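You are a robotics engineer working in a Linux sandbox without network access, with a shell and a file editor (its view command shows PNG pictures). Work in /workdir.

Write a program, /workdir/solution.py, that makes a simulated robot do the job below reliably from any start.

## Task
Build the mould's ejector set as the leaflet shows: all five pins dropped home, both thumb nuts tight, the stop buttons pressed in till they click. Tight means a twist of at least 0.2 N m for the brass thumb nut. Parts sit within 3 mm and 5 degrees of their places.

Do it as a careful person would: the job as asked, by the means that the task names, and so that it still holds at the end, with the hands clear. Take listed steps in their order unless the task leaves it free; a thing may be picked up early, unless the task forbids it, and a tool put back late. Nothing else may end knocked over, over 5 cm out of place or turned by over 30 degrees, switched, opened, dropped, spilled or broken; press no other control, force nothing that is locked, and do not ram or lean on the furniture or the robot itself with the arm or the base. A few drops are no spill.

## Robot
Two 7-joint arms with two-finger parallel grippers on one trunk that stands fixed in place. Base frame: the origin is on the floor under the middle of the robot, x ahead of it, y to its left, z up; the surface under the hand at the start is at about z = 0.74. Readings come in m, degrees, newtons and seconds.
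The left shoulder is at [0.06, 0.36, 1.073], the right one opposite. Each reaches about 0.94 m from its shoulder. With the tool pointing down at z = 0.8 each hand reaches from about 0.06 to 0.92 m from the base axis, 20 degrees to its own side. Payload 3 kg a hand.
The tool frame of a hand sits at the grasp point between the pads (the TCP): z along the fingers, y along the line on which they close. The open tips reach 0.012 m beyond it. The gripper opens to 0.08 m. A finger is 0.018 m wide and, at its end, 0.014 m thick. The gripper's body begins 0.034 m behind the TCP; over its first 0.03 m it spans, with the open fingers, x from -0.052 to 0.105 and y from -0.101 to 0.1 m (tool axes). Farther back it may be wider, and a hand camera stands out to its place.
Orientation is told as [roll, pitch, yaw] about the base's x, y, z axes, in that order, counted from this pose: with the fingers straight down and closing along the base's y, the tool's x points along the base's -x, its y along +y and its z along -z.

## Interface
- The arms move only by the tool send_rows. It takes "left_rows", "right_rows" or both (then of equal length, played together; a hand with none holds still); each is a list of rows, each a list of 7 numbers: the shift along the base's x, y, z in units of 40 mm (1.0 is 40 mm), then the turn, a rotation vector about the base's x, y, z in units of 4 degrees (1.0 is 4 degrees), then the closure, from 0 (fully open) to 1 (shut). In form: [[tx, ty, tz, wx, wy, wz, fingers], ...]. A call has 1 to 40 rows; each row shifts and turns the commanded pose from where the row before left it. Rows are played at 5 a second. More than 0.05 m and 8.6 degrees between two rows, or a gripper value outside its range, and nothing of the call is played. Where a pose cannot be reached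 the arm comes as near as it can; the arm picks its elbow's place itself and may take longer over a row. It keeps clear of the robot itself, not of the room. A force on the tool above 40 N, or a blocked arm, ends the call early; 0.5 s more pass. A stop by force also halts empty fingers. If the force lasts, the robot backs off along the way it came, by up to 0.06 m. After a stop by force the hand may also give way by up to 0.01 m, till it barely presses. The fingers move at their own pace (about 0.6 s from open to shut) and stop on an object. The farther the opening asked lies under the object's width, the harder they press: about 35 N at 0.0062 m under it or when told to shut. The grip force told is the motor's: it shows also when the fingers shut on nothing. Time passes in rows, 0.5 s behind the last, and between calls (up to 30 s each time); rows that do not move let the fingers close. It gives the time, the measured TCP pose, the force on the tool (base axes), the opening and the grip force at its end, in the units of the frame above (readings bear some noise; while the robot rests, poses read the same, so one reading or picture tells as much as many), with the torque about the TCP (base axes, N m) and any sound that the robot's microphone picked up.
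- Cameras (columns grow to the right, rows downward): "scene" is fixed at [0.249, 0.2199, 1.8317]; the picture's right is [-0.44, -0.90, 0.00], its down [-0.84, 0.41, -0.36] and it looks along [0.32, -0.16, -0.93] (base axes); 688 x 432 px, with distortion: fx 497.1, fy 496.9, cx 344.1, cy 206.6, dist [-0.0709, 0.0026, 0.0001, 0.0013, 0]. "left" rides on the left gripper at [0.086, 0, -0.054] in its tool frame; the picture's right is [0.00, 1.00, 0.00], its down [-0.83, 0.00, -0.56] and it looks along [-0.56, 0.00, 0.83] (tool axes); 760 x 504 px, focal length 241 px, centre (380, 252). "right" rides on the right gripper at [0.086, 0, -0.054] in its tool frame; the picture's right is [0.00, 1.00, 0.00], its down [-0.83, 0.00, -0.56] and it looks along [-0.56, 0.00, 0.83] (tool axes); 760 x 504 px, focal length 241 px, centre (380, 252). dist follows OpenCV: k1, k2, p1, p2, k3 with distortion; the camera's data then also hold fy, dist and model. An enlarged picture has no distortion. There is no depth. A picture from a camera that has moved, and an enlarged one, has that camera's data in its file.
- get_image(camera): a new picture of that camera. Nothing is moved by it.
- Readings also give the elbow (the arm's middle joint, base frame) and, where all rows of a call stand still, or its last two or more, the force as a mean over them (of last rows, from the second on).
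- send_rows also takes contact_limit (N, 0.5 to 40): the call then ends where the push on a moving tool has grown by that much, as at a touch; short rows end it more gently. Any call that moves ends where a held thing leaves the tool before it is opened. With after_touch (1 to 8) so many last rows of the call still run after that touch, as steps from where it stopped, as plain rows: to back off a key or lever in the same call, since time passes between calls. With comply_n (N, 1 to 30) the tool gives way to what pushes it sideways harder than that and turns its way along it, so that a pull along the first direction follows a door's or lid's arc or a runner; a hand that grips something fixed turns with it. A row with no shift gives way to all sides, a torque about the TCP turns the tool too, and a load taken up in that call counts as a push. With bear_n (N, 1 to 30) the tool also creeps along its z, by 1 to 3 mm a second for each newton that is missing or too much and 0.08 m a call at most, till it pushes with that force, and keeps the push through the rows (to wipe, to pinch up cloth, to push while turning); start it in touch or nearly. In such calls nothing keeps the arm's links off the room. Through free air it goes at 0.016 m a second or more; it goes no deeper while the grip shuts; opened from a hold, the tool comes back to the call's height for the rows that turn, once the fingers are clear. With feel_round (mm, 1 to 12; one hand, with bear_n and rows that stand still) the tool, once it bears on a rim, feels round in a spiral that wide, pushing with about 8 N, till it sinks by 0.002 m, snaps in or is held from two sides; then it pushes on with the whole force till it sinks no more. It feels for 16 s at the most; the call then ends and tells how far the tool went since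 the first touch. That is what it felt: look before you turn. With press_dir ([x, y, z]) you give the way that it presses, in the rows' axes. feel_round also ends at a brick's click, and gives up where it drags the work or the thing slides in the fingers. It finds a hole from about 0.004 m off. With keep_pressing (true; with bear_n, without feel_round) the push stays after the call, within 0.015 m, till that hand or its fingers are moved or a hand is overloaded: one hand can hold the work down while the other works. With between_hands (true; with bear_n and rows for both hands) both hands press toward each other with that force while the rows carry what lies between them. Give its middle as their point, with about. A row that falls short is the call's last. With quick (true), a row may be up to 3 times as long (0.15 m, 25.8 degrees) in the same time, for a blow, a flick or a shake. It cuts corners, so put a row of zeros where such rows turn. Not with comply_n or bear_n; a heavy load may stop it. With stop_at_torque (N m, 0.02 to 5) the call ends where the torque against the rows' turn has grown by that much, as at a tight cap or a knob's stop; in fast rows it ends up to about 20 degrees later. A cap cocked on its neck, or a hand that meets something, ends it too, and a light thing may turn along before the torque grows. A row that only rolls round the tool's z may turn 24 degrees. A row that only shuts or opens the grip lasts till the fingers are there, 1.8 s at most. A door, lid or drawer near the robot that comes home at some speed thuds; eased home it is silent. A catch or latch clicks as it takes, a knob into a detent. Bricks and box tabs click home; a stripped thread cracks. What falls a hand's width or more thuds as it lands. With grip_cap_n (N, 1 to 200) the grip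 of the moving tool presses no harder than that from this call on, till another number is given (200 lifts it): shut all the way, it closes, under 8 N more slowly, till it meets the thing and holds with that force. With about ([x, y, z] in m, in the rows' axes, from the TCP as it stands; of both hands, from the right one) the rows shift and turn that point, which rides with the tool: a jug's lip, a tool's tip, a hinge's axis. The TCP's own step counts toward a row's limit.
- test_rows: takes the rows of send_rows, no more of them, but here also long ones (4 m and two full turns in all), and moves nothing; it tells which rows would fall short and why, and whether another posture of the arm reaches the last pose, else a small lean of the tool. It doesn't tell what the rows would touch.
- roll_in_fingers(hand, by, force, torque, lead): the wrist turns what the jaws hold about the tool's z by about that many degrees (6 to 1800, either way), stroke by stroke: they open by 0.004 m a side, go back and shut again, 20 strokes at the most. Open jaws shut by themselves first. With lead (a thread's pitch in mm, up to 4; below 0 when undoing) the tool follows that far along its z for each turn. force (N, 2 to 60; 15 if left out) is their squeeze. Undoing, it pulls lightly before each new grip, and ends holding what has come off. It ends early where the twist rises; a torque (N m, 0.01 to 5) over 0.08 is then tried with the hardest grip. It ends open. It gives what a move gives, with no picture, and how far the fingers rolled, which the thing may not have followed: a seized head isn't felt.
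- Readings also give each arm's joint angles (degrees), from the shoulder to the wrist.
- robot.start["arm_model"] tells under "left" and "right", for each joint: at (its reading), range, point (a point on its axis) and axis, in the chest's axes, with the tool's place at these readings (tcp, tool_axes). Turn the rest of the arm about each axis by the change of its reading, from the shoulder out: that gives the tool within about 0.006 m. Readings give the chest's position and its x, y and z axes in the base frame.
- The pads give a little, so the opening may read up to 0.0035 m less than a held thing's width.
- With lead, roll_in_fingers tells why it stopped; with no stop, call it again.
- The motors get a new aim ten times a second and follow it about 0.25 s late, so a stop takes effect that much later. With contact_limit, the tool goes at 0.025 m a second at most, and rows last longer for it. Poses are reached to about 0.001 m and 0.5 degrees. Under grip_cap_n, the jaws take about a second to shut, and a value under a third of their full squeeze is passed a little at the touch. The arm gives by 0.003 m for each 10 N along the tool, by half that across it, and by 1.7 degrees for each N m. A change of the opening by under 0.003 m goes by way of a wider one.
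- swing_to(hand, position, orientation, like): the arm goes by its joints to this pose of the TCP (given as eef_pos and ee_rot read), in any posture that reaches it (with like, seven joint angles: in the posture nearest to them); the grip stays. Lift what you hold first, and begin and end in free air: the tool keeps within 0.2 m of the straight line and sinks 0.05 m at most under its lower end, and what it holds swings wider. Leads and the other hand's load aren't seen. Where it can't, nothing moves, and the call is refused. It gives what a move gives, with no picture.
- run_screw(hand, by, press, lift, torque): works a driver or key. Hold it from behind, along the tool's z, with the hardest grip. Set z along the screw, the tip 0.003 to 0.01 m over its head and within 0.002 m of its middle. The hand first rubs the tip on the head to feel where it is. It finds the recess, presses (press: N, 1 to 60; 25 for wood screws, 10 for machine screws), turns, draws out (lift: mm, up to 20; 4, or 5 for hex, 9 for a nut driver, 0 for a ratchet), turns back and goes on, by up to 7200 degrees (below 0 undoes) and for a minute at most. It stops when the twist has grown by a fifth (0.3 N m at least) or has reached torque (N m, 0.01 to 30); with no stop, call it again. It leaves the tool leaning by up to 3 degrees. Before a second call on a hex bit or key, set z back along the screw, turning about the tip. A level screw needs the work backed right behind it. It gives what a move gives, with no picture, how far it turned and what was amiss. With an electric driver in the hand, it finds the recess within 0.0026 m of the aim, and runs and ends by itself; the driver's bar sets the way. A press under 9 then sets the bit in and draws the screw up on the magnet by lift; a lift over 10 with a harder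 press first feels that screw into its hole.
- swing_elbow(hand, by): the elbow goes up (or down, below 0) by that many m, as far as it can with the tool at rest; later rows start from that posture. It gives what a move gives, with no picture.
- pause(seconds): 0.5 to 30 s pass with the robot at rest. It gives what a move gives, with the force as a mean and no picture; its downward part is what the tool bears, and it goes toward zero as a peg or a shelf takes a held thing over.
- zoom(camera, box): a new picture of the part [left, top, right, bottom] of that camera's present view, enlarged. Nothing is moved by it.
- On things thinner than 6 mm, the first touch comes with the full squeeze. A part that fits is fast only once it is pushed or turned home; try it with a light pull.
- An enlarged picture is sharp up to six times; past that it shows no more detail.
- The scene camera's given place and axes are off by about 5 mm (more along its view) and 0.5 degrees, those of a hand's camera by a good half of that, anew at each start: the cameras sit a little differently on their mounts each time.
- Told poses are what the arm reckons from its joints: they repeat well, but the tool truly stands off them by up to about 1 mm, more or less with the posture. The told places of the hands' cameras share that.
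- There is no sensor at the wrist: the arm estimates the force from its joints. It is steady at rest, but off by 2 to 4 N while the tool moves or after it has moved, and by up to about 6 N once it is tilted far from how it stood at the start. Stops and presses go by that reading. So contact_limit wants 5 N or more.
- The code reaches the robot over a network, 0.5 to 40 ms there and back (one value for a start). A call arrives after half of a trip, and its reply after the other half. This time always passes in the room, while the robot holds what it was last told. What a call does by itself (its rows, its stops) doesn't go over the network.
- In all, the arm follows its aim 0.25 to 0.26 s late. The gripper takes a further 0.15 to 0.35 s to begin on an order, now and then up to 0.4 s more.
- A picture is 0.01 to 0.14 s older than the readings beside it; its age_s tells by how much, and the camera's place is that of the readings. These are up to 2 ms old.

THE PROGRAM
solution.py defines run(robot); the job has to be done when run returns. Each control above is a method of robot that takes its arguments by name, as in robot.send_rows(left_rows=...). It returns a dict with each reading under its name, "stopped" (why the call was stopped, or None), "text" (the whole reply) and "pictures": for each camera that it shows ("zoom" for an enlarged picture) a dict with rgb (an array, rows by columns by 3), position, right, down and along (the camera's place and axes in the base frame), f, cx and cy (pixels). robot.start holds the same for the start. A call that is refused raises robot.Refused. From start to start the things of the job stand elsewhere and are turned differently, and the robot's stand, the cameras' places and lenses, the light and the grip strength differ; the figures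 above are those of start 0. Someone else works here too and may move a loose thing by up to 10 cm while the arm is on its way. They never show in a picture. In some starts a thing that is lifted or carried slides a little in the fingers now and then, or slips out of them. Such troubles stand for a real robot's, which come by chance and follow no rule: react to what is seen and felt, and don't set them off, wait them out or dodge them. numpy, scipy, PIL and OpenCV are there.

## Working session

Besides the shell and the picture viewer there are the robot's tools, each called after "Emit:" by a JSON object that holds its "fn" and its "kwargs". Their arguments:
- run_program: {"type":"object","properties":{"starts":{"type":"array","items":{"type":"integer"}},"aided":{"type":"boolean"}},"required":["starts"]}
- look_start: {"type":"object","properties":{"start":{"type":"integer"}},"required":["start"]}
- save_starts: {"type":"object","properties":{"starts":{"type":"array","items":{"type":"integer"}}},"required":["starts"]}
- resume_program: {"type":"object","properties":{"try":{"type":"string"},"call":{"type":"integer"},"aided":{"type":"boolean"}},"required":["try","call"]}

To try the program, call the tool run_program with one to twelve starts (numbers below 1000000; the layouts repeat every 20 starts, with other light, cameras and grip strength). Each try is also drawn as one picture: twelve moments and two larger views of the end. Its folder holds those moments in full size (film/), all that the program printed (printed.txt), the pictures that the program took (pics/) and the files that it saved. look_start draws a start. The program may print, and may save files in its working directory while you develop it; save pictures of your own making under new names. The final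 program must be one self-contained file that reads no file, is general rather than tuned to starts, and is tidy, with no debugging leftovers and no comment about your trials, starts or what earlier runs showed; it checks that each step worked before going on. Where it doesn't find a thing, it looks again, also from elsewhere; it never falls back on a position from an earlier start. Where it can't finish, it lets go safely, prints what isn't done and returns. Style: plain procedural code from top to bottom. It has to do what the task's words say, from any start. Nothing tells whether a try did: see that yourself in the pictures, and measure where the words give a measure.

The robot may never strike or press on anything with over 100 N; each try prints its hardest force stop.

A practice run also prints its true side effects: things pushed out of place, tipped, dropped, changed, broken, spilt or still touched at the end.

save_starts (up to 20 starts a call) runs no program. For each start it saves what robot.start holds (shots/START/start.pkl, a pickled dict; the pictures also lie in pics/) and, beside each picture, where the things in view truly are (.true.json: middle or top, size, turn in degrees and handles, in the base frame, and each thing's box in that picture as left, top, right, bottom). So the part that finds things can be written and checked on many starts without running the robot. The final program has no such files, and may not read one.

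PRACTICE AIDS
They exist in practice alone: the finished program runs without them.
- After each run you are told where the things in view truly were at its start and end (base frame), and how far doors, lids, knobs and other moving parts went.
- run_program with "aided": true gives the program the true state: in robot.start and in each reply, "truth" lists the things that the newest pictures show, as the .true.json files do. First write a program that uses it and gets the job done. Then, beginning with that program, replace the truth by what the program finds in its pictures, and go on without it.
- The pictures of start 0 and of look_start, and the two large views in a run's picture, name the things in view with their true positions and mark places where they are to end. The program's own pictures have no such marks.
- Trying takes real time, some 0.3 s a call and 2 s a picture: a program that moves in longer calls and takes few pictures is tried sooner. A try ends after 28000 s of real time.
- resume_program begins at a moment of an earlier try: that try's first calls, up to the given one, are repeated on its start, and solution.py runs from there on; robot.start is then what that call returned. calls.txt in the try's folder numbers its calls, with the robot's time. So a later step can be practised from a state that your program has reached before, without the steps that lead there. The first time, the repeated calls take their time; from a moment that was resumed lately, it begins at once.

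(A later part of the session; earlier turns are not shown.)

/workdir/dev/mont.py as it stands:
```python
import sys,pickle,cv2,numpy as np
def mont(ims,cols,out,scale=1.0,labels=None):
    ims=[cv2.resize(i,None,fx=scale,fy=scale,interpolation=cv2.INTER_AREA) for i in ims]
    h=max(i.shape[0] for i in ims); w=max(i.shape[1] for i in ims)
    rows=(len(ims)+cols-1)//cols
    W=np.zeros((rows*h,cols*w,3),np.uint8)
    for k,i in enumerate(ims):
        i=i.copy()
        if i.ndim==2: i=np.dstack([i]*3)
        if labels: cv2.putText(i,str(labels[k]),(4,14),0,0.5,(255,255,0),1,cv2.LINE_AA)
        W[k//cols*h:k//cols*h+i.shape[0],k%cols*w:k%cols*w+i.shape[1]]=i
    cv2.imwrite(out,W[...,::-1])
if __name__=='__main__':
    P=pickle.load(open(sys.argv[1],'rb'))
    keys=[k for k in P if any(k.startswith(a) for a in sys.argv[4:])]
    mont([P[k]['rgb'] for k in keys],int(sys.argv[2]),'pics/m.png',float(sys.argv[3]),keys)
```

Emit:
{"fn": "run_program", "kwargs": {"starts": [40,41,42,43,44,45,46,47,48,49,35,57]}}

```text
start 40: the program ran to its end; ended at 663 s after 456 calls; force stops 0; side effects: none; picture: runs/030_start40/film.png
truly, at the start (base frame, m): mould core plate middle [0.511, 0.082, 0.803], turned 122.0 degrees; ejector pin middle [0.566, -0.092, 0.79], turned -81.0 degrees; ejector pin middle [0.573, -0.142, 0.79], turned -81.0 degrees; ejector pin middle [0.581, -0.191, 0.79], turned -81.0 degrees; ejector pin middle [0.588, -0.241, 0.79], turned -81.0 degrees; bronze sprue pin middle [0.518, -0.115, 0.79], turned -81.0 degrees; die spring middle [0.683, -0.048, 0.755], turned 61.0 degrees; spacer rail middle [0.503, 0.483, 0.771], turned -62.0 degrees; die spring middle [0.703, -0.101, 0.755], turned -18.0 degrees; spacer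 rail middle [0.715, 0.192, 0.771], turned -27.0 degrees; red retainer plate middle [0.498, 0.258, 0.757], turned -8.0 degrees; green back plate middle [0.682, 0.388, 0.746], turned 94.0 degrees; brass thumb nut middle [0.724, 0.082, 0.747], turned -55.0 degrees; black stop button middle [0.528, -0.179, 0.78], turned -81.0 degrees; brass thumb nut middle [0.666, -0.326, 0.747], turned -84.0 degrees; black stop button middle [0.536, -0.233, 0.78], turned -81.0 degrees
truly, at the end (base frame, m): mould core plate middle [0.511, 0.082, 0.803], turned 122.0 degrees; ejector pin middle [0.518, 0.039, 0.811], turned 2.0 degrees; ejector pin middle [0.547, 0.057, 0.811], turned -58.0 degrees; ejector pin middle [0.504, 0.125, 0.811], turned -72.0 degrees; ejector pin middle [0.475, 0.107, 0.811], turned -130.0 degrees; bronze sprue pin middle [0.511, 0.083, 0.811], turned 20.0 degrees; die spring middle [0.473, 0.142, 0.828], turned 61.0 degrees; spacer rail middle [0.464, 0.053, 0.844], turned -58.0 degrees; die spring middle [0.549, 0.024, 0.828], turned -16.0 degrees; spacer rail middle [0.558, 0.111, 0.844], turned -58.0 degrees; red retainer plate middle [0.511, 0.082, 0.86], turned -58.0 degrees; green back plate middle [0.511, 0.082, 0.861], turned 122.0 degrees; brass thumb nut middle [0.497, 0.105, 0.874], turned -130.0 degrees; black stop button middle [0.536, 0.012, 0.867], turned -27.0 degrees; brass thumb nut middle [0.526, 0.059, 0.874], turned -105.0 degrees; black stop button middle [0.487, 0.153, 0.867], turned -78.0 degrees
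#456 calls 456 cpu 33 built 15

start 41: the program ran to its end; ended at 666 s after 465 calls; force stops 0; side effects: none; picture: runs/030_start41/film.png
truly, at the start (base frame, m): mould core plate middle [0.461, 0.079, 0.803], turned -51.0 degrees; ejector pin middle [0.647, -0.101, 0.79], turned -92.0 degrees; ejector pin middle [0.645, -0.151, 0.79], turned -92.0 degrees; ejector pin middle [0.644, -0.201, 0.79], turned -92.0 degrees; ejector pin middle [0.643, -0.251, 0.79], turned -92.0 degrees; bronze sprue pin middle [0.597, -0.115, 0.79], turned -92.0 degrees; die spring middle [0.664, 0.014, 0.755], turned -91.0 degrees; spacer rail middle [0.704, 0.476, 0.771], turned -140.0 degrees; die spring middle [0.612, 0.119, 0.755], turned 115.0 degrees; spacer rail middle [0.499, 0.392, 0.771], turned 17.0 degrees; red retainer plate middle [0.679, 0.264, 0.757], turned -96.0 degrees; green back plate middle [0.381, 0.321, 0.746], turned -91.0 degrees; brass thumb nut middle [0.504, -0.251, 0.747], turned 149.0 degrees; black stop button middle [0.595, -0.18, 0.78], turned -92.0 degrees; brass thumb nut middle [0.383, -0.097, 0.747], turned -160.0 degrees; black stop button middle [0.593, -0.235, 0.78], turned -92.0 degrees
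truly, at the end (base frame, m): mould core plate middle [0.461, 0.079, 0.803], turned -51.0 degrees; ejector pin middle [0.499, 0.059, 0.811], turned -127.0 degrees; ejector pin middle [0.423, 0.1, 0.811], turned -161.0 degrees; ejector pin middle [0.473, 0.037, 0.811], turned -66.0 degrees; ejector pin middle [0.45, 0.121, 0.811], turned -90.0 degrees; bronze sprue pin middle [0.461, 0.079, 0.811], turned 14.0 degrees; die spring middle [0.505, 0.026, 0.828], turned -93.0 degrees; spacer rail middle [0.419, 0.045, 0.844], turned 129.0 degrees; die spring middle [0.418, 0.134, 0.828], turned 131.0 degrees; spacer rail middle [0.504, 0.114, 0.844], turned -51.0 degrees; red retainer plate middle [0.461, 0.079, 0.86], turned -51.0 degrees; green back plate middle [0.461, 0.079, 0.861], turned -51.0 degrees; brass thumb nut middle [0.478, 0.058, 0.874], turned 119.0 degrees; black stop button middle [0.428, 0.146, 0.867], turned -92.0 degrees; brass thumb nut middle [0.444, 0.1, 0.874], turned 167.0 degrees; black stop button middle [0.494, 0.012, 0.867], turned 9.0 degrees
#56 Trying again: the spring slipped out of the fingers
#56    search #56 spring [612. 119. 780.]
#58    found #58 [(0, array([612., 118., 755.]))]
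#465 calls 465 cpu 35 built 15

start 42: the program ran to its end; ended at 598 s after 392 calls; force stops 0; side effects: none; picture: runs/030_start42/film.png
truly, at the start (base frame, m): mould core plate middle [0.626, 0.027, 0.803], turned 4.0 degrees; ejector pin middle [0.698, -0.183, 0.79], turned -85.0 degrees; ejector pin middle [0.702, -0.233, 0.79], turned -85.0 degrees; ejector pin middle [0.706, -0.283, 0.79], turned -85.0 degrees; ejector pin middle [0.71, -0.332, 0.79], turned -85.0 degrees; bronze sprue pin middle [0.649, -0.202, 0.79], turned -85.0 degrees; die spring middle [0.527, -0.46, 0.755], turned 27.0 degrees; spacer rail middle [0.608, 0.485, 0.771], turned 42.0 degrees; die spring middle [0.516, -0.256, 0.755], turned -138.0 degrees; spacer rail middle [0.626, 0.267, 0.771], turned 128.0 degrees; red retainer plate middle [0.56, 0.157, 0.757], turned -2.0 degrees; green back plate middle [0.398, 0.211, 0.746], turned -114.0 degrees; brass thumb nut middle [0.534, -0.108, 0.747], turned -173.0 degrees; black stop button middle [0.654, -0.267, 0.78], turned -85.0 degrees; brass thumb nut middle [0.434, -0.13, 0.747], turned 1.0 degrees; black stop button middle [0.659, -0.321, 0.78], turned -85.0 degrees
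truly, at the end (base frame, m): mould core plate middle [0.626, 0.026, 0.803], turned 4.0 degrees; ejector pin middle [0.587, 0.008, 0.811], turned -179.0 degrees; ejector pin middle [0.665, 0.046, 0.811], turned 16.0 degrees; ejector pin middle [0.666, 0.012, 0.811], turned -14.0 degrees; ejector pin middle [0.585, 0.041, 0.811], turned -80.0 degrees; bronze sprue pin middle [0.626, 0.026, 0.811], turned -131.0 degrees; die spring middle [0.556, 0.023, 0.828], turned 42.0 degrees; spacer rail middle [0.608, 0.485, 0.771], turned 42.0 degrees; die spring middle [0.695, 0.031, 0.828], turned -130.0 degrees; spacer rail middle [0.626, 0.267, 0.771], turned 128.0 degrees; red retainer plate middle [0.626, 0.026, 0.86], turned 3.0 degrees; green back plate middle [0.625, 0.027, 0.861], turned -177.0 degrees; brass thumb nut middle [0.599, 0.025, 0.874], turned 159.0 degrees; black stop button middle [0.699, -0.047, 0.748], turned -17.0 degrees; brass thumb nut middle [0.653, 0.028, 0.874], turned -24.0 degrees; black stop button middle [0.699, 0.014, 0.867], turned 34.0 degrees
#367 Trying again: the button slipped out of the fingers
#367    search #367 button [ 672. -158.  858.]
#369    found #369 [(0, array([695., -46., 749.])), (0, array([ 660., -321.,  780.]))]
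#391 Stopped: there is no room to take the button. Not built in: button, rail, rail.
#392 calls 392 cpu 34 built 12

start 43: the program ran to its end; ended at 699 s after 460 calls; force stops 0; side effects: none; picture: runs/030_start43/film.png
truly, at the start (base frame, m): mould core plate middle [0.61, -0.075, 0.803], turned -103.0 degrees; ejector pin middle [0.75, -0.273, 0.79], turned -96.0 degrees; ejector pin middle [0.745, -0.323, 0.79], turned -96.0 degrees; ejector pin middle [0.739, -0.373, 0.79], turned -96.0 degrees; ejector pin middle [0.734, -0.422, 0.79], turned -96.0 degrees; bronze sprue pin middle [0.699, -0.283, 0.79], turned -96.0 degrees; die spring middle [0.505, -0.336, 0.755], turned 126.0 degrees; spacer rail middle [0.483, 0.068, 0.771], turned -6.0 degrees; die spring middle [0.468, -0.066, 0.755], turned -167.0 degrees; spacer rail middle [0.84, 0.395, 0.771], turned 69.0 degrees; red retainer plate middle [0.668, 0.148, 0.757], turned 136.0 degrees; green back plate middle [0.564, 0.453, 0.746], turned 131.0 degrees; brass thumb nut middle [0.453, -0.181, 0.747], turned -118.0 degrees; black stop button middle [0.692, -0.348, 0.78], turned -96.0 degrees; brass thumb nut middle [0.515, -0.25, 0.747], turned 16.0 degrees; black stop button middle [0.686, -0.402, 0.78], turned -96.0 degrees
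truly, at the end (base frame, m): mould core plate middle [0.61, -0.075, 0.803], turned -103.0 degrees; ejector pin middle [0.603, -0.033, 0.811], turned 0.0 degrees; ejector pin middle [0.635, -0.041, 0.811], turned 157.0 degrees; ejector pin middle [0.584, -0.111, 0.811], turned -109.0 degrees; bronze sprue pin middle [0.61, -0.076, 0.811], turned 20.0 degrees; spacer rail middle [0.556, -0.063, 0.844], turned 77.0 degrees; die spring middle [0.594, -0.143, 0.828], turned -171.0 degrees; spacer rail middle [0.663, -0.087, 0.844], turned -103.0 degrees; red retainer plate middle [0.61, -0.076, 0.86], turned 77.0 degrees; green back plate middle [0.609, -0.076, 0.861], turned 77.0 degrees; brass thumb nut middle [0.616, -0.049, 0.874], turned -148.0 degrees; black stop button middle [0.577, -0.143, 0.867], turned -93.0 degrees; brass thumb nut middle [0.604, -0.102, 0.874], turned -6.0 degrees; black stop button middle [0.642, -0.008, 0.867], turned -33.0 degrees
#460 calls 460 cpu 36 built 15

start 44: the program ran to its end; ended at 206 s after 107 calls; force stops 0; side effects: none; picture: runs/030_start44/film.png
truly, at the start (base frame, m): mould core plate middle [0.507, 0.014, 0.803], turned 98.0 degrees; ejector pin middle [0.616, -0.163, 0.79], turned -87.0 degrees; ejector pin middle [0.618, -0.213, 0.79], turned -87.0 degrees; ejector pin middle [0.621, -0.263, 0.79], turned -87.0 degrees; ejector pin middle [0.624, -0.312, 0.79], turned -87.0 degrees; bronze sprue pin middle [0.567, -0.18, 0.79], turned -87.0 degrees; die spring middle [0.612, 0.003, 0.755], turned 99.0 degrees; spacer rail middle [0.412, 0.485, 0.771], turned -60.0 degrees; die spring middle [0.495, -0.155, 0.755], turned -146.0 degrees; spacer rail middle [0.696, 0.374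, 0.771], turned -23.0 degrees; red retainer plate middle [0.354, 0.071, 0.757], turned -111.0 degrees; green back plate middle [0.601, 0.251, 0.746], turned -170.0 degrees; brass thumb nut middle [0.462, -0.216, 0.747], turned -44.0 degrees; black stop button middle [0.57, -0.245, 0.78], turned -87.0 degrees; brass thumb nut middle [0.373, -0.212, 0.747], turned 62.0 degrees; black stop button middle [0.573, -0.3, 0.78], turned -87.0 degrees
truly, at the end (base frame, m): mould core plate middle [0.507, 0.014, 0.803], turned 98.0 degrees; ejector pin middle [0.616, -0.163, 0.79], turned -87.0 degrees; ejector pin middle [0.618, -0.213, 0.79], turned -87.0 degrees; ejector pin middle [0.621, -0.263, 0.79], turned -87.0 degrees; ejector pin middle [0.624, -0.312, 0.79], turned -87.0 degrees; bronze sprue pin middle [0.567, -0.18, 0.79], turned -87.0 degrees; die spring middle [0.516, -0.055, 0.828], turned 96.0 degrees; spacer rail middle [0.412, 0.485, 0.771], turned -60.0 degrees; die spring middle [0.527, -0.068, 0.755], turned -163.0 degrees; spacer rail middle [0.696, 0.374, 0.771], turned -23.0 degrees; red retainer plate middle [0.354, 0.071, 0.757], turned -111.0 degrees; green back plate middle [0.601, 0.251, 0.746], turned -170.0 degrees; brass thumb nut middle [0.462, -0.216, 0.747], turned -44.0 degrees; black stop button middle [0.57, -0.245, 0.78], turned -87.0 degrees; brass thumb nut middle [0.373, -0.212, 0.747], turned 62.0 degrees; black stop button middle [0.573, -0.3, 0.78], turned -87.0 degrees
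#55 Trying again: the spring is not where it was
#55    search #55 spring [ 495. -154.  755.]
#106    found #106 []
#106 Stopped: no spring is to be seen. Not built in: spring, red, pin, pin, pin, pin, sprue, green, nut, nut, button, button, rail, rail.
#107 calls 107 cpu 23 built 1

start 45: the program ran to its end; ended at 767 s after 515 calls; force stops 0; side effects: none; picture: runs/030_start45/film.png
truly, at the start (base frame, m): mould core plate middle [0.506, 0.092, 0.803], turned 147.0 degrees; ejector pin middle [0.638, -0.214, 0.79], turned -109.0 degrees; ejector pin middle [0.621, -0.261, 0.79], turned -109.0 degrees; ejector pin middle [0.605, -0.308, 0.79], turned -109.0 degrees; ejector pin middle [0.588, -0.355, 0.79], turned -109.0 degrees; bronze sprue pin middle [0.586, -0.212, 0.79], turned -109.0 degrees; die spring middle [0.404, -0.286, 0.755], turned 76.0 degrees; spacer rail middle [0.528, 0.48, 0.771], turned -176.0 degrees; die spring middle [0.657, -0.11, 0.755], turned -137.0 degrees; spacer rail middle [0.751, 0.427, 0.771], turned -114.0 degrees; red retainer plate middle [0.518, 0.251, 0.757], turned 0.0 degrees; green back plate middle [0.518, 0.343, 0.746], turned -166.0 degrees; brass thumb nut middle [0.41, -0.198, 0.747], turned 122.0 degrees; black stop button middle [0.564, -0.273, 0.78], turned -109.0 degrees; brass thumb nut middle [0.716, 0.02, 0.747], turned -60.0 degrees; black stop button middle [0.546, -0.325, 0.78], turned -109.0 degrees
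truly, at the end (base frame, m): mould core plate middle [0.506, 0.092, 0.803], turned 147.0 degrees; ejector pin middle [0.549, 0.085, 0.811], turned -112.0 degrees; ejector pin middle [0.482, 0.129, 0.811], turned -100.0 degrees; ejector pin middle [0.463, 0.1, 0.811], turned 176.0 degrees; bronze sprue pin middle [0.506, 0.093, 0.811], turned -172.0 degrees; die spring middle [0.565, 0.054, 0.828], turned 70.0 degrees; spacer rail middle [0.536, 0.138, 0.844], turned 147.0 degrees; die spring middle [0.448, 0.131, 0.828], turned -141.0 degrees; spacer rail middle [0.476, 0.046, 0.844], turned -34.0 degrees; red retainer plate middle [0.506, 0.093, 0.86], turned -33.0 degrees; green back plate middle [0.506, 0.093, 0.861], turned 147.0 degrees; brass thumb nut middle [0.484, 0.107, 0.874], turned 94.0 degrees; brass thumb nut middle [0.529, 0.078, 0.874], turned -87.0 degrees; black stop button middle [0.454, 0.147, 0.867], turned -113.0 degrees; pin block middle [0.59, -0.277, 0.76], turned -109.0 degrees
#434 Trying again: the rail slipped out of the fingers
#434    search #434 rail [702. 348. 894.]
#439    found #439 [(1, array([794., 370., 749.]))]
#515 calls 515 cpu 49 built 15

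start 46: the program ran to its end; ended at 661 s after 457 calls; force stops 0; side effects: none; picture: runs/030_start46/film.png
truly, at the start (base frame, m): mould core plate middle [0.491, -0.022, 0.803], turned -11.0 degrees; ejector pin middle [0.539, -0.15, 0.79], turned -80.0 degrees; ejector pin middle [0.547, -0.2, 0.79], turned -80.0 degrees; ejector pin middle [0.556, -0.249, 0.79], turned -80.0 degrees; ejector pin middle [0.564, -0.298, 0.79], turned -80.0 degrees; bronze sprue pin middle [0.492, -0.174, 0.79], turned -80.0 degrees; die spring middle [0.394, -0.243, 0.755], turned -140.0 degrees; spacer rail middle [0.46, 0.485, 0.771], turned 174.0 degrees; die spring middle [0.54, 0.099, 0.755], turned -42.0 degrees; spacer rail middle [0.729, 0.43, 0.771], turned 118.0 degrees; red retainer plate middle [0.543, 0.162, 0.757], turned 1.0 degrees; green back plate middle [0.578, 0.378, 0.746], turned 155.0 degrees; brass thumb nut middle [0.632, -0.093, 0.747], turned 79.0 degrees; black stop button middle [0.503, -0.238, 0.78], turned -80.0 degrees; brass thumb nut middle [0.488, -0.37, 0.747], turned -165.0 degrees; black stop button middle [0.513, -0.292, 0.78], turned -80.0 degrees
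truly, at the end (base frame, m): mould core plate middle [0.491, -0.022, 0.803], turned -11.0 degrees; ejector pin middle [0.526, -0.046, 0.811], turned -23.0 degrees; ejector pin middle [0.454, 0.002, 0.811], turned -71.0 degrees; ejector pin middle [0.448, -0.031, 0.811], turned -137.0 degrees; bronze sprue pin middle [0.491, -0.022, 0.811], turned -137.0 degrees; die spring middle [0.56, -0.035, 0.828], turned -141.0 degrees; spacer rail middle [0.501, 0.032, 0.844], turned 169.0 degrees; die spring middle [0.422, -0.009, 0.828], turned -56.0 degrees; spacer rail middle [0.481, -0.076, 0.844], turned 169.0 degrees; red retainer plate middle [0.49, -0.022, 0.86], turned -11.0 degrees; green back plate middle [0.49, -0.022, 0.861], turned 169.0 degrees; brass thumb nut middle [0.464, -0.017, 0.874], turned 55.0 degrees; black stop button middle [0.422, 0.007, 0.867], turned -81.0 degrees; brass thumb nut middle [0.517, -0.027, 0.874], turned 176.0 degrees; black stop button middle [0.559, -0.052, 0.867], turned 70.0 degrees; pin block middle [0.528, -0.228, 0.76], turned -80.0 degrees
#457 calls 457 cpu 37 built 15

start 47: the program ran to its end; ended at 653 s after 451 calls; force stops 0; side effects: none; picture: runs/030_start47/film.png
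truly, at the start (base frame, m): mould core plate middle [0.492, -0.086, 0.803], turned -81.0 degrees; ejector pin middle [0.537, -0.24, 0.79], turned -85.0 degrees; ejector pin middle [0.541, -0.289, 0.79], turned -85.0 degrees; ejector pin middle [0.546, -0.339, 0.79], turned -85.0 degrees; ejector pin middle [0.55, -0.389, 0.79], turned -85.0 degrees; bronze sprue pin middle [0.488, -0.259, 0.79], turned -85.0 degrees; die spring middle [0.65, -0.346, 0.755], turned -154.0 degrees; spacer rail middle [0.465, 0.126, 0.771], turned 147.0 degrees; die spring middle [0.541, -0.508, 0.755], turned -121.0 degrees; spacer rail middle [0.357, 0.27, 0.771], turned -156.0 degrees; red retainer plate middle [0.338, -0.144, 0.757], turned 76.0 degrees; green back plate middle [0.307, 0.088, 0.746], turned -122.0 degrees; brass thumb nut middle [0.307, -0.316, 0.747], turned 148.0 degrees; black stop button middle [0.494, -0.324, 0.78], turned -85.0 degrees; brass thumb nut middle [0.651, -0.302, 0.747], turned 101.0 degrees; black stop button middle [0.499, -0.378, 0.78], turned -85.0 degrees
truly, at the end (base frame, m): mould core plate middle [0.492, -0.087, 0.803], turned -81.0 degrees; ejector pin middle [0.515, -0.123, 0.811], turned -5.0 degrees; ejector pin middle [0.481, -0.129, 0.811], turned -96.0 degrees; die spring middle [0.503, -0.156, 0.828], turned -155.0 degrees; spacer rail middle [0.438, -0.095, 0.844], turned 99.0 degrees; spacer rail middle [0.546, -0.079, 0.844], turned -81.0 degrees; red retainer plate middle [0.492, -0.087, 0.86], turned 99.0 degrees; green back plate middle [0.492, -0.087, 0.861], turned -81.0 degrees; brass thumb nut middle [0.496, -0.114, 0.874], turned 105.0 degrees; black stop button middle [0.497, -0.012, 0.867], turned -51.0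 degrees; brass thumb nut middle [0.488, -0.06, 0.874], turned 80.0 degrees; black stop button middle [0.487, -0.162, 0.867], turned -81.0 degrees; pin block middle [0.519, -0.316, 0.76], turned -85.0 degrees
#451 calls 451 cpu 32 built 15

start 48: the program ran to its end; ended at 642 s after 446 calls; force stops 0; side effects: none; picture: runs/030_start48/film.png
truly, at the start (base frame, m): mould core plate middle [0.63, 0.035, 0.803], turned -100.0 degrees; ejector pin middle [0.615, -0.162, 0.79], turned -83.0 degrees; ejector pin middle [0.621, -0.212, 0.79], turned -83.0 degrees; ejector pin middle [0.627, -0.262, 0.79], turned -83.0 degrees; ejector pin middle [0.634, -0.311, 0.79], turned -83.0 degrees; bronze sprue pin middle [0.567, -0.184, 0.79], turned -83.0 degrees; die spring middle [0.465, -0.328, 0.755], turned 69.0 degrees; spacer rail middle [0.649, 0.299, 0.771], turned -62.0 degrees; die spring middle [0.471, -0.124, 0.755], turned 157.0 degrees; spacer rail middle [0.515, 0.469, 0.771], turned 179.0 degrees; red retainer plate middle [0.449, 0.198, 0.757], turned 52.0 degrees; green back plate middle [0.489, 0.358, 0.746], turned 162.0 degrees; brass thumb nut middle [0.39, 0.006, 0.747], turned -116.0 degrees; black stop button middle [0.575, -0.248, 0.78], turned -83.0 degrees; brass thumb nut middle [0.696, -0.212, 0.747], turned -160.0 degrees; black stop button middle [0.582, -0.303, 0.78], turned -83.0 degrees
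truly, at the end (base frame, m): mould core plate middle [0.63, 0.035, 0.803], turned -100.0 degrees; ejector pin middle [0.639, -0.007, 0.811], turned 37.0 degrees; ejector pin middle [0.62, 0.077, 0.811], turned -89.0 degrees; ejector pin middle [0.606, -0.002, 0.811], turned -85.0 degrees; bronze sprue pin middle [0.629, 0.035, 0.811], turned -139.0 degrees; spacer rail middle [0.683, 0.025, 0.844], turned -100.0 degrees; die spring middle [0.618, -0.034, 0.828], turned 156.0 degrees; spacer rail middle [0.576, 0.045, 0.844], turned 79.0 degrees; red retainer plate middle [0.63, 0.035, 0.86], turned 80.0 degrees; green back plate middle [0.63, 0.035, 0.861], turned 80.0 degrees; brass thumb nut middle [0.634, 0.061, 0.874], turned -147.0 degrees; black stop button middle [0.6, -0.034, 0.867], turned -80.0 degrees; brass thumb nut middle [0.625, 0.008, 0.874], turned -166.0 degrees; black stop button middle [0.659, 0.104, 0.867], turned -20.0 degrees
#446 calls 446 cpu 32 built 15

start 49: the program ran to its end; ended at 775 s after 371 calls; force stops 0; side effects: none; picture: runs/030_start49/film.png
truly, at the start (base frame, m): mould core plate middle [0.299, -0.041, 0.803], turned -95.0 degrees; ejector pin middle [0.563, -0.198, 0.79], turned -101.0 degrees; ejector pin middle [0.554, -0.247, 0.79], turned -101.0 degrees; ejector pin middle [0.544, -0.297, 0.79], turned -101.0 degrees; ejector pin middle [0.534, -0.346, 0.79], turned -101.0 degrees; bronze sprue pin middle [0.511, -0.203, 0.79], turned -101.0 degrees; die spring middle [0.547, -0.445, 0.755], turned -134.0 degrees; spacer rail middle [0.531, 0.338, 0.771], turned 51.0 degrees; die spring middle [0.458, -0.055, 0.755], turned 125.0 degrees; spacer rail middle [0.491, 0.503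, 0.771], turned 167.0 degrees; red retainer plate middle [0.488, 0.156, 0.757], turned -140.0 degrees; green back plate middle [0.338, 0.272, 0.746], turned 73.0 degrees; brass thumb nut middle [0.544, 0.025, 0.747], turned 4.0 degrees; black stop button middle [0.499, -0.267, 0.78], turned -101.0 degrees; brass thumb nut middle [0.385, -0.211, 0.747], turned 15.0 degrees; black stop button middle [0.488, -0.321, 0.78], turned -101.0 degrees
truly, at the end (base frame, m): mould core plate middle [0.299, -0.041, 0.803], turned -95.0 degrees; ejector pin middle [0.278, -0.08, 0.811], turned -113.0 degrees; ejector pin middle [0.319, -0.003, 0.811], turned -109.0 degrees; ejector pin middle [0.313, -0.083, 0.811], turned 11.0 degrees; ejector pin middle [0.526, -0.396, 0.767], turned -124.0 degrees; bronze sprue pin middle [0.511, -0.203, 0.79], turned -101.0 degrees; die spring middle [0.293, -0.11, 0.828], turned -138.0 degrees; spacer rail middle [0.531, 0.338, 0.771], turned 51.0 degrees; die spring middle [0.304, 0.029, 0.828], turned 130.0 degrees; spacer rail middle [0.491, 0.503, 0.771], turned 167.0 degrees; red retainer plate middle [0.299, -0.042, 0.86], turned -95.0 degrees; green back plate middle [0.338, 0.272, 0.746], turned 73.0 degrees; brass thumb nut middle [0.544, 0.025, 0.747], turned 4.0 degrees; black stop button middle [0.499, -0.267, 0.78], turned -101.0 degrees; brass thumb nut middle [0.385, -0.211, 0.747], turned 15.0 degrees; black stop button middle [0.488, -0.321, 0.78], turned -101.0 degrees
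#102    search #102 pin [540.   0. 740.]
#133    found #133 [(0, array([ 535., -347.,  790.])), (0, array([ 554., -249.,  790.])), (0, array([ 545., -298.,  790.])), (0, array([ 564., -200.,  790.]))]
#172 Trying again: the pin does not go in
#186 Trying again: the pin is not where it was
#186    search #186 pin [ 530. -339.  790.]
#233    found #233 [(0, array([ 554., -247.,  790.])), (0, array([ 544., -296.,  790.])), (0, array([ 564., -198.,  790.]))]
#256    search #256 pin [ 530. -339.  790.]
#282    found #282 [(0, array([ 550., -245.,  790.])), (0, array([ 554., -247.,  790.])), (0, array([ 564., -198.,  790.]))]
#323    search #323 pin [ 530. -339.  790.]
#370    found #370 []
#370 Stopped: no pin is to be seen. Not built in: pin, sprue, green, nut, nut, button, button, rail, rail.
#371 calls 371 cpu 70 built 6

start 35: the program ran to its end; ended at 743 s after 523 calls; force stops 0; side effects: none; picture: runs/030_start35/film.png
truly, at the start (base frame, m): mould core plate middle [0.436, 0.093, 0.803], turned 175.0 degrees; ejector pin middle [0.554, -0.081, 0.79], turned -80.0 degrees; ejector pin middle [0.562, -0.13, 0.79], turned -80.0 degrees; ejector pin middle [0.571, -0.179, 0.79], turned -80.0 degrees; ejector pin middle [0.58, -0.229, 0.79], turned -80.0 degrees; bronze sprue pin middle [0.507, -0.104, 0.79], turned -80.0 degrees; die spring middle [0.376, -0.15, 0.755], turned 171.0 degrees; spacer rail middle [0.431, 0.487, 0.771], turned 138.0 degrees; die spring middle [0.487, -0.311, 0.755], turned -179.0 degrees; spacer rail middle [0.64, 0.398, 0.771], turned -38.0 degrees; red retainer plate middle [0.433, 0.249, 0.757], turned 11.0 degrees; green back plate middle [0.399, 0.345, 0.746], turned 5.0 degrees; brass thumb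 nut middle [0.385, -0.015, 0.747], turned 63.0 degrees; black stop button middle [0.518, -0.168, 0.78], turned -80.0 degrees; brass thumb nut middle [0.555, -0.31, 0.747], turned 63.0 degrees; black stop button middle [0.528, -0.223, 0.78], turned -80.0 degrees
truly, at the end (base frame, m): mould core plate middle [0.436, 0.093, 0.803], turned 175.0 degrees; ejector pin middle [0.395, 0.08, 0.811], turned -113.0 degrees; ejector pin middle [0.398, 0.114, 0.811], turned -12.0 degrees; ejector pin middle [0.474, 0.073, 0.811], turned -80.0 degrees; ejector pin middle [0.477, 0.107, 0.811], turned -26.0 degrees; bronze sprue pin middle [0.436, 0.094, 0.811], turned -132.0 degrees; die spring middle [0.366, 0.1, 0.828], turned 175.0 degrees; spacer rail middle [0.441, 0.148, 0.844], turned 175.0 degrees; spacer rail middle [0.431, 0.039, 0.844], turned -5.0 degrees; red retainer plate middle [0.436, 0.094, 0.86], turned -5.0 degrees; green back plate middle [0.436, 0.094, 0.861], turned -5.0 degrees; brass thumb nut middle [0.463, 0.091, 0.874], turned 23.0 degrees; black stop button middle [0.365, 0.117, 0.867], turned -155.0 degrees; brass thumb nut middle [0.409, 0.096, 0.874], turned 45.0 degrees; black stop button middle [0.507, 0.071, 0.867], turned 25.0 degrees
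#55 Trying again: the spring is not where it was
#55    search #55 spring [ 487. -310.  755.]
#57    found #57 [(0, array([ 412., -265.,  755.]))]
#424 Trying again: the right hand cannot reach there
#523 calls 523 cpu 41 built 15

start 57: the program ran to its end; ended at 701 s after 484 calls; force stops 0; side effects: none; picture: runs/030_start57/film.png
truly, at the start (base frame, m): mould core plate middle [0.532, -0.053, 0.803], turned 180.0 degrees; ejector pin middle [0.619, -0.232, 0.79], turned -104.0 degrees; ejector pin middle [0.607, -0.28, 0.79], turned -104.0 degrees; ejector pin middle [0.595, -0.329, 0.79], turned -104.0 degrees; ejector pin middle [0.583, -0.377, 0.79], turned -104.0 degrees; bronze sprue pin middle [0.567, -0.234, 0.79], turned -104.0 degrees; die spring middle [0.577, -0.527, 0.755], turned 28.0 degrees; spacer rail middle [0.44, 0.362, 0.771], turned -113.0 degrees; die spring middle [0.779, -0.41, 0.755], turned 65.0 degrees; spacer rail middle [0.609, 0.163, 0.771], turned -170.0 degrees; red retainer plate middle [0.392, 0.19, 0.757], turned -52.0 degrees; green back plate middle [0.327, -0.015, 0.746], turned -93.0 degrees; brass thumb nut middle [0.469, -0.47, 0.747], turned -31.0 degrees; black stop button middle [0.551, -0.297, 0.78], turned -104.0 degrees; brass thumb nut middle [0.526, -0.51, 0.747], turned 66.0 degrees; black stop button middle [0.538, -0.351, 0.78], turned -104.0 degrees
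truly, at the end (base frame, m): mould core plate middle [0.532, -0.053, 0.803], turned 180.0 degrees; ejector pin middle [0.492, -0.07, 0.811], turned -81.0 degrees; bronze sprue pin middle [0.533, -0.053, 0.811], turned -165.0 degrees; die spring middle [0.463, -0.052, 0.828], turned 27.0 degrees; spacer rail middle [0.533, 0.002, 0.844], turned 180.0 degrees; spacer rail middle [0.532, -0.108, 0.844], turned 180.0 degrees; red retainer plate middle [0.532, -0.053, 0.86], turned 180.0 degrees; green back plate middle [0.533, -0.053, 0.861], turned 180.0 degrees; brass thumb nut middle [0.559, -0.053, 0.874], turned -20.0 degrees; black stop button middle [0.605, -0.07, 0.867], turned -100.0 degrees; brass thumb nut middle [0.505, -0.053, 0.874], turned 77.0 degrees; black stop button middle [0.46, -0.037, 0.867], turned 60.0 degrees; pin block middle [0.578, -0.299, 0.76], turned -104.0 degrees
#235 Trying again: the nut slipped out of the fingers
#235    search #235 nut [ 524. -451.  821.]
#237    found #237 [(0, array([ 525., -512.,  748.])), (0, array([ 469., -470.,  748.]))]
#484 calls 484 cpu 32 built 15
```

```bash
cd /workdir && grep -v "twist\|calibrate" runs/030_start49/detail.txt | grep -v "fit #.* pin .*share 0.[0-4]" | sed -n 1,110p | cut -c1-230
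```

```text
    fit #8 rack [-1.11 -1.96  0.  ] [0.   0.   0.04] share 0.51 [ 525.9 -273.2  740. ] 0.3s
    fit #10 rack [-2.67 -1.84  0.  ] [ 0.    0.   -0.79] share 0.53 [ 524.9 -268.9  740. ] 0.2s
    fit #12 rack [3.69 2.17 0.  ] [ 0.    0.   -0.33] share 0.49 [ 523.3 -268.3  740. ] 0.2s
survey #21 {'core': [(297, -46, -94)], 'red': [(485, 153, 40)], 'green': [(336, 268, 74)], 'rail': [(529, 336, -128), (490, 500, -13)], 'spring': [(456, -60, 0), (552, -448, 0)], 'nut': [(384, -215, 0), (544, 22, 0)], 'leaflet': [
== spring (70, 0, 813.0)  #38 t=68
    fit #40 refine spring [-4.37  3.57  0.  ]
   got plan #40 spring right rest 0 [ 548. -445.  755.] cost 4 
    fit #43 refine spring [ 0.19 -0.59  0.  ]
   got #47 right [ 548.  -445.2  792.9    0.1    0.1    0.1] w 19.2
    fit #50 core [ 0.41  0.47 -0.01] [ 0.    0.   -0.06] share 0.77 [299.2 -40.8 740. ] 0.4s
   short -0.1 True [-0.3, -0.3, 1.9]
== spring (-70, 0, 813.0)  #56 t=94
    fit #58 refine spring [1.87 4.82 0.  ]
   got plan #58 spring right rest 0 [458. -55. 755.] cost 8 
    fit #61 refine spring [0.3  0.11 0.  ]
   got #65 right [458.1 -55.  794.4   0.   12.4   0.1] w 18.9
    fit #68 core [ 0.86 -0.27 -1.11] [ 0.    0.   -0.05] share 0.89 [299.7 -41.6 738.9] 0.4s
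   short 1.0 True [-1.1, -0.5, 0.2]
== red (0, 0, 843.0)  #77 t=120
    fit #80 red [2.21 2.37 0.  ] [ 0.    0.   -0.48] share 0.77 [487.7 155.8 740. ] 0.7s
   got plan #80 red left rest 0 [488. 156. 746.] cost 1 
    fit #83 red [-0.77  0.62  0.  ] [ 0.    0.   -0.16] share 0.94 [486.9 156.4 740. ] 0.2s
   got #88 left [486.9 156.6 793.7 -50.6   0.1   0.1] w 59.4
    fit #91 core [ 0.42  0.19 -1.06] [ 0.    0.   -0.29] share 0.83 [299.3 -41.1 738.9] 0.4s
    fit #93 red held [ 0.2  -0.42  0.19] [ 0.1  -0.21 -0.27] share 0.96 [298.6 -41.2 876.6] 0.2s
   short 0.9 True [0.2, -1.3, -2.9]
    fit #102 red [-0.15  0.25  0.  ] [ 0.    0.   -0.11] share 0.92 [298.7 -41.1 843. ] 0.2s
== pin (40, 17, 767.0)  #102 t=152
   search #102 pin [540.   0. 740.]
    fit #104 examine pin []
    fit #106 examine pin []
    fit #108 examine pin []
    fit #111 examine pin []
    fit #114 examine pin []
    fit #116 examine pin []
    fit #118 examine pin []
    fit #121 examine pin []
    fit #124 examine pin []
    fit #127 examine pin []
    fit #130 examine pin []
    fit #133 rack [ -1.15 -11.03   0.  ] [ 0.    0.   -3.96] share 0.97 [ 525.  -268.1  740. ] 0.3s
    fit #133 pin [-1.13 -0.41  0.  ] [0. 0. 0.] share 0.73 [ 563.2 -199.9  746. ] 0.1s
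    fit #133 pin [-1.01 -0.05  0.  ] [0. 0. 0.] share 0.78 [ 553.4 -248.6  746. ] 0.1s
    fit #133 pin [-1.02  0.22  0.  ] [0. 0. 0.] share 0.77 [ 543.6 -297.3  746. ] 0.1s
    fit #133 examine pin [(0, array([ 553., -249.,  790.]), np.float64(1.0)), (0, array([ 544., -297.,  790.]), np.float64(1.0)), (0, array([ 563., -200.,  790.]), np.float64(1.0))]
   found #133 [(0, array([ 535., -347.,  790.])), (0, array([ 554., -249.,  790.])), (0, array([ 545., -298.,  790.])), (0, array([ 564., -200.,  790.]))]
    fit #135 rack [0.24 0.46 0.  ] [ 0.    0.   -0.04] share 1.00 [ 525.2 -267.7  740. ] 0.2s
   got plan #135 pin right rest 0 [ 531. -340.  790.] cost 36 
    fit #138 pin [-1.1   1.09  0.  ] [ 0.  0. -0.] share 0.76 [ 529.7 -338.9  746. ] 0.1s
   got #143 right [ 530.1 -339.   867.7  118.4   -0.1    0. ] w 6.9
    fit #146 red [ 0.25  0.66 -0.48] [0.   0.   0.14] share 0.96 [299.1 -40.6 842.5] 0.3s
   short 56.9 True [0.6, 2.9, 2.1]
      #154 send_rows the right tool went since the first touch: [-0.0052, 0.001, -0.0049] | stopped in row 3 (right hand): it sank and bears again, or is held from two sides; the commanded pose is now the measured one
   short 51.8 True [1.4, 0.2, 0.8]
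      #156 send_rows the right tool went since the first touch: [-0.0015, 0.0014, -0.0361] | stopped in row 3 (right hand): it sank and bears again, or is held from two sides; the commanded pose is now the measured one
   short 15.3 True [-1.5, 1.3, -0.2]
    fit #160 red [ 0.55 -0.12 -0.61] [ 0.    0.   -0.01] share 0.97 [299.4 -41.4 842.4] 0.2s
   short 56.4 True [0.0, 2.1, 0.2]
      #168 send_rows the right tool went since the first touch: [0.0065, 0.0008, -0.041] | stopped in row 3 (right hand): it sank and bears again, or is held from two sides; the commanded pose is now the measured one
   short 15.0 True [0.1, 0.9, -1.1]
      #170 send_rows the right tool went since the first touch: [-0.0031, -0.0017, -0.0034]
   short 11.5 True [-2.1, 2.7, 3.4]
Trying again: the pin does not go in
   short 30.5 True [-0.3, 1.9, 1.9]
      #180 send_rows the right tool went since the first touch: [-0.0031, 0.0023, -0.0043]
   short 25.2 True [-0.1, -0.5, -0.6]
      #182 send_rows the right tool went since the first touch: [-0.002, -0.0177, -0.0397] | stopped in row 3 (right hand): it sank and bears again, or is held from two sides; the commanded pose is now the measured one
   short -14.7 True [-0.6, 0.9, -0.6]
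    fit #186 refine pin None
    fit #186 pin [-0.82 -1.07  0.  ] [ 0.  0. -0.] share 0.73 [ 563.7 -200.1  746. ] 0.1s
    fit #186 pin [-0.77 -0.66  0.  ] [ 0.  0. -0.] share 0.85 [ 553.9 -248.7  746. ] 0.1s
    fit #186 pin [-0.49 -0.18  0.  ] [ 0.  0. -0.] share 0.77 [ 544.3 -297.3  746. ] 0.1s
    fit #186 examine pin [(0, array([ 554., -249.,  790.]), np.float64(1.0)), (0, array([ 544., -297.,  790.]), np.float64(1.0)), (0, array([ 564., -200.,  790.]), np.float64(1.0))]
Trying again: the pin is not where it was
   search #186 pin [ 530. -339.  790.]
    fit #188 rack [-1.16 -0.67  0.  ] [0.   0.   0.01] share 0.99 [ 524.9 -266.9  740. ] 0.2s
    fit #188 pin [-1.48 -0.41  0.  ] [ 0.  0. -0.] share 0.76 [ 562.6 -198.7  746. ] 0.1s
    fit #188 pin [-1.37 -0.26  0.  ] [ 0.  0. -0.] share 0.70 [ 552.9 -247.5  746. ] 0.1s
    fit #188 pin [-1.35 -0.08  0.  ] [ 0.  0. -0.] share 1.00 [ 543.1 -296.4  746. ] 0.1s
    fit #188 examine pin [(0, array([ 543., -296.,  790.]), np.float64(1.0)), (0, array([ 563., -199.,  790.]), np.float64(1.0)), (0, array([ 553., -248.,  790.]), np.float64(1.0))]
    fit #190 rack [-0.95 -9.26  0.  ] [ 0.    0.   -3.37] share 0.97 [ 525.3 -267.8  740. ] 0.2s
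    fit #190 pin [-1.1  -0.45  0.  ] [ 0.  0. -0.] share 0.78 [ 563.3 -199.6  746. ] 0.1s
    fit #190 pin [-1.03 -0.14  0.  ] [ 0.  0. -0.] share 0.77 [ 553.6 -248.3  746. ] 0.1s
    fit #190 pin [-1.05  0.23  0.  ] [ 0.  0. -0.] share 0.74 [ 543.9 -297.   746. ] 0.1s
    fit #190 examine pin [(0, array([ 563., -200.,  790.]), np.float64(1.0)), (0, array([ 554., -248.,  790.]), np.float64(1.0)), (0, array([ 544., -297.,  790.]), np.float64(1.0))]
    fit #192 rack [-1.72 -1.14  0.  ] [0.   0.   0.08] share 0.97 [ 524.9 -266.9  740. ] 0.2s
    fit #192 pin [-1.33 -0.4   0.  ] [ 0.  0. -0.] share 0.74 [ 562.7 -198.6  746. ] 0.1s
    fit #192 pin [-1.37 -0.43  0.  ] [ 0.  0. -0.] share 0.62 [ 552.9 -247.7  746. ] 0.1s
    fit #192 pin [-1.35 -0.47  0.  ] [ 0.  0. -0.] share 0.82 [ 543.2 -296.7  746. ] 0.1s
    fit #192 examine pin [(0, array([ 543., -297.,  790.]), np.float64(1.0)), (0, array([ 563., -199.,  790.]), np.float64(1.0)), (0, array([ 553., -248.,  790.]), np.float64(1.0))]
    fit #194 pin [-0.6  -0.54  0.  ] [ 0.  0. -0.] share 0.93 [ 563.4 -198.7  746. ] 0.1s
    fit #194 pin [-0.37 -0.19  0.  ] [ 0.  0. -0.] share 1.00 [ 553.9 -247.4  746. ] 0.1s
    fit #194 pin [-0.5  -0.07  0.  ] [ 0.  0. -0.] share 1.00 [ 544.1 -296.3  746. ] 0.1s
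    fit #194 examine pin [(0, array([ 554., -247.,  790.]), np.float64(1.0)), (0, array([ 544., -296.,  790.]), np.float64(1.0)), (0, array([ 563., -199.,  790.]), np.float64(1.0))]
    fit #196 rack [-5.43 -4.24  0.  ] [0.   0.   0.98] share 0.95 [ 524.4 -266.9  740. ] 0.2s
    fit #196 pin [-2.04 -0.62  0.  ] [ 0.  0. -0.] share 0.69 [ 561.6 -198.9  746. ] 0.1s
    fit #196 pin [-2.09 -0.3   0.  ] [ 0.  0. -0.] share 0.66 [ 551.8 -247.6  746. ] 0.1s
    fit #196 pin [-2.48  0.23  0.  ] [ 0.  0. -0.] share 0.65 [ 541.6 -296.1  746. ] 0.1s
    fit #196 examine pin [(0, array([ 562., -199.,  790.]), np.float64(1.0)), (0, array([ 552., -248.,  790.]), np.float64(1.0)), (0, array([ 542., -296.,  790.]), np.float64(1.0))]
    fit #198 pin [-0.01 -4.67  0.  ] [ 0.  0. -0.] share 0.62 [ 563.6 -202.9  746. ] 0.1s
    fit #198 pin [ 0.   -3.04  0.  ] [ 0.  0. -0.] share 0.74 [ 553.9 -250.3  746. ] 0.1s
    fit #198 pin [ 0.07 -2.63  0.  ] [ 0.  0. -0.] share 0.78 [ 544.1 -298.9  746. ] 0.1s
    fit #198 examine pin [(0, array([ 544., -299.,  790.]), np.float64(1.0)), (0, array([ 554., -250.,  790.]), np.float64(1.0)), (0, array([ 564., -203.,  790.]), np.float64(1.0))]
    fit #200 examine pin []
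    fit #202 examine pin []
    fit #204 examine pin []
    fit #206 examine pin []
    fit #208 examine pin []
    fit #210 pin [-0.28 -0.05  0.  ] [ 0.  0. -0.] share 0.76 [ 563.4 -198.3  746. ] 0.1s
    fit #210 pin [-0.28  0.06  0.  ] [ 0.  0. -0.] share 0.82 [ 553.6 -247.2  746. ] 0.1s
```

```bash
cd /workdir && python3 dev/show.py 030_start49 3 0.7 8 10 12 133 135 138; cp pics/m.png pics/m1.png; python3 dev/pts.py 2 1 030s49:138 | tail -2; grep -h "fit #\(8\|9\|10\|11\|12\) rack" runs/0{27,29,30}*/detail.txt | sed 's/.*share \([0-9.]*\).*/\1/' | sort -n | tr '\n' ' '
```

```text
030s49:138 pin share 0.62 noise 0.031 peaks close [0.19 0.57 2.13] f 825.1
0.49 0.51 0.52 0.53 0.69 0.73 0.73 0.76 0.79 0.79 0.80 0.81 0.81 0.82 0.83 0.84 0.85 0.86 0.87 0.88 0.88 0.90 0.92 0.92 0.92 0.92 0.92 0.92 0.92 0.93 0.93 0.93 0.94 0.94 0.95 0.95 0.95 0.96 0.96 0.97 0.97 0.97 0.97 0.97 0.97 0.98 0.98 0.98 0.98 0.98 0.98 0.98 0.99 0.99 0.99 0.99 0.99 0.99 0.99 0.99 0.99 1.00 1.00 1.00 1.00 
```

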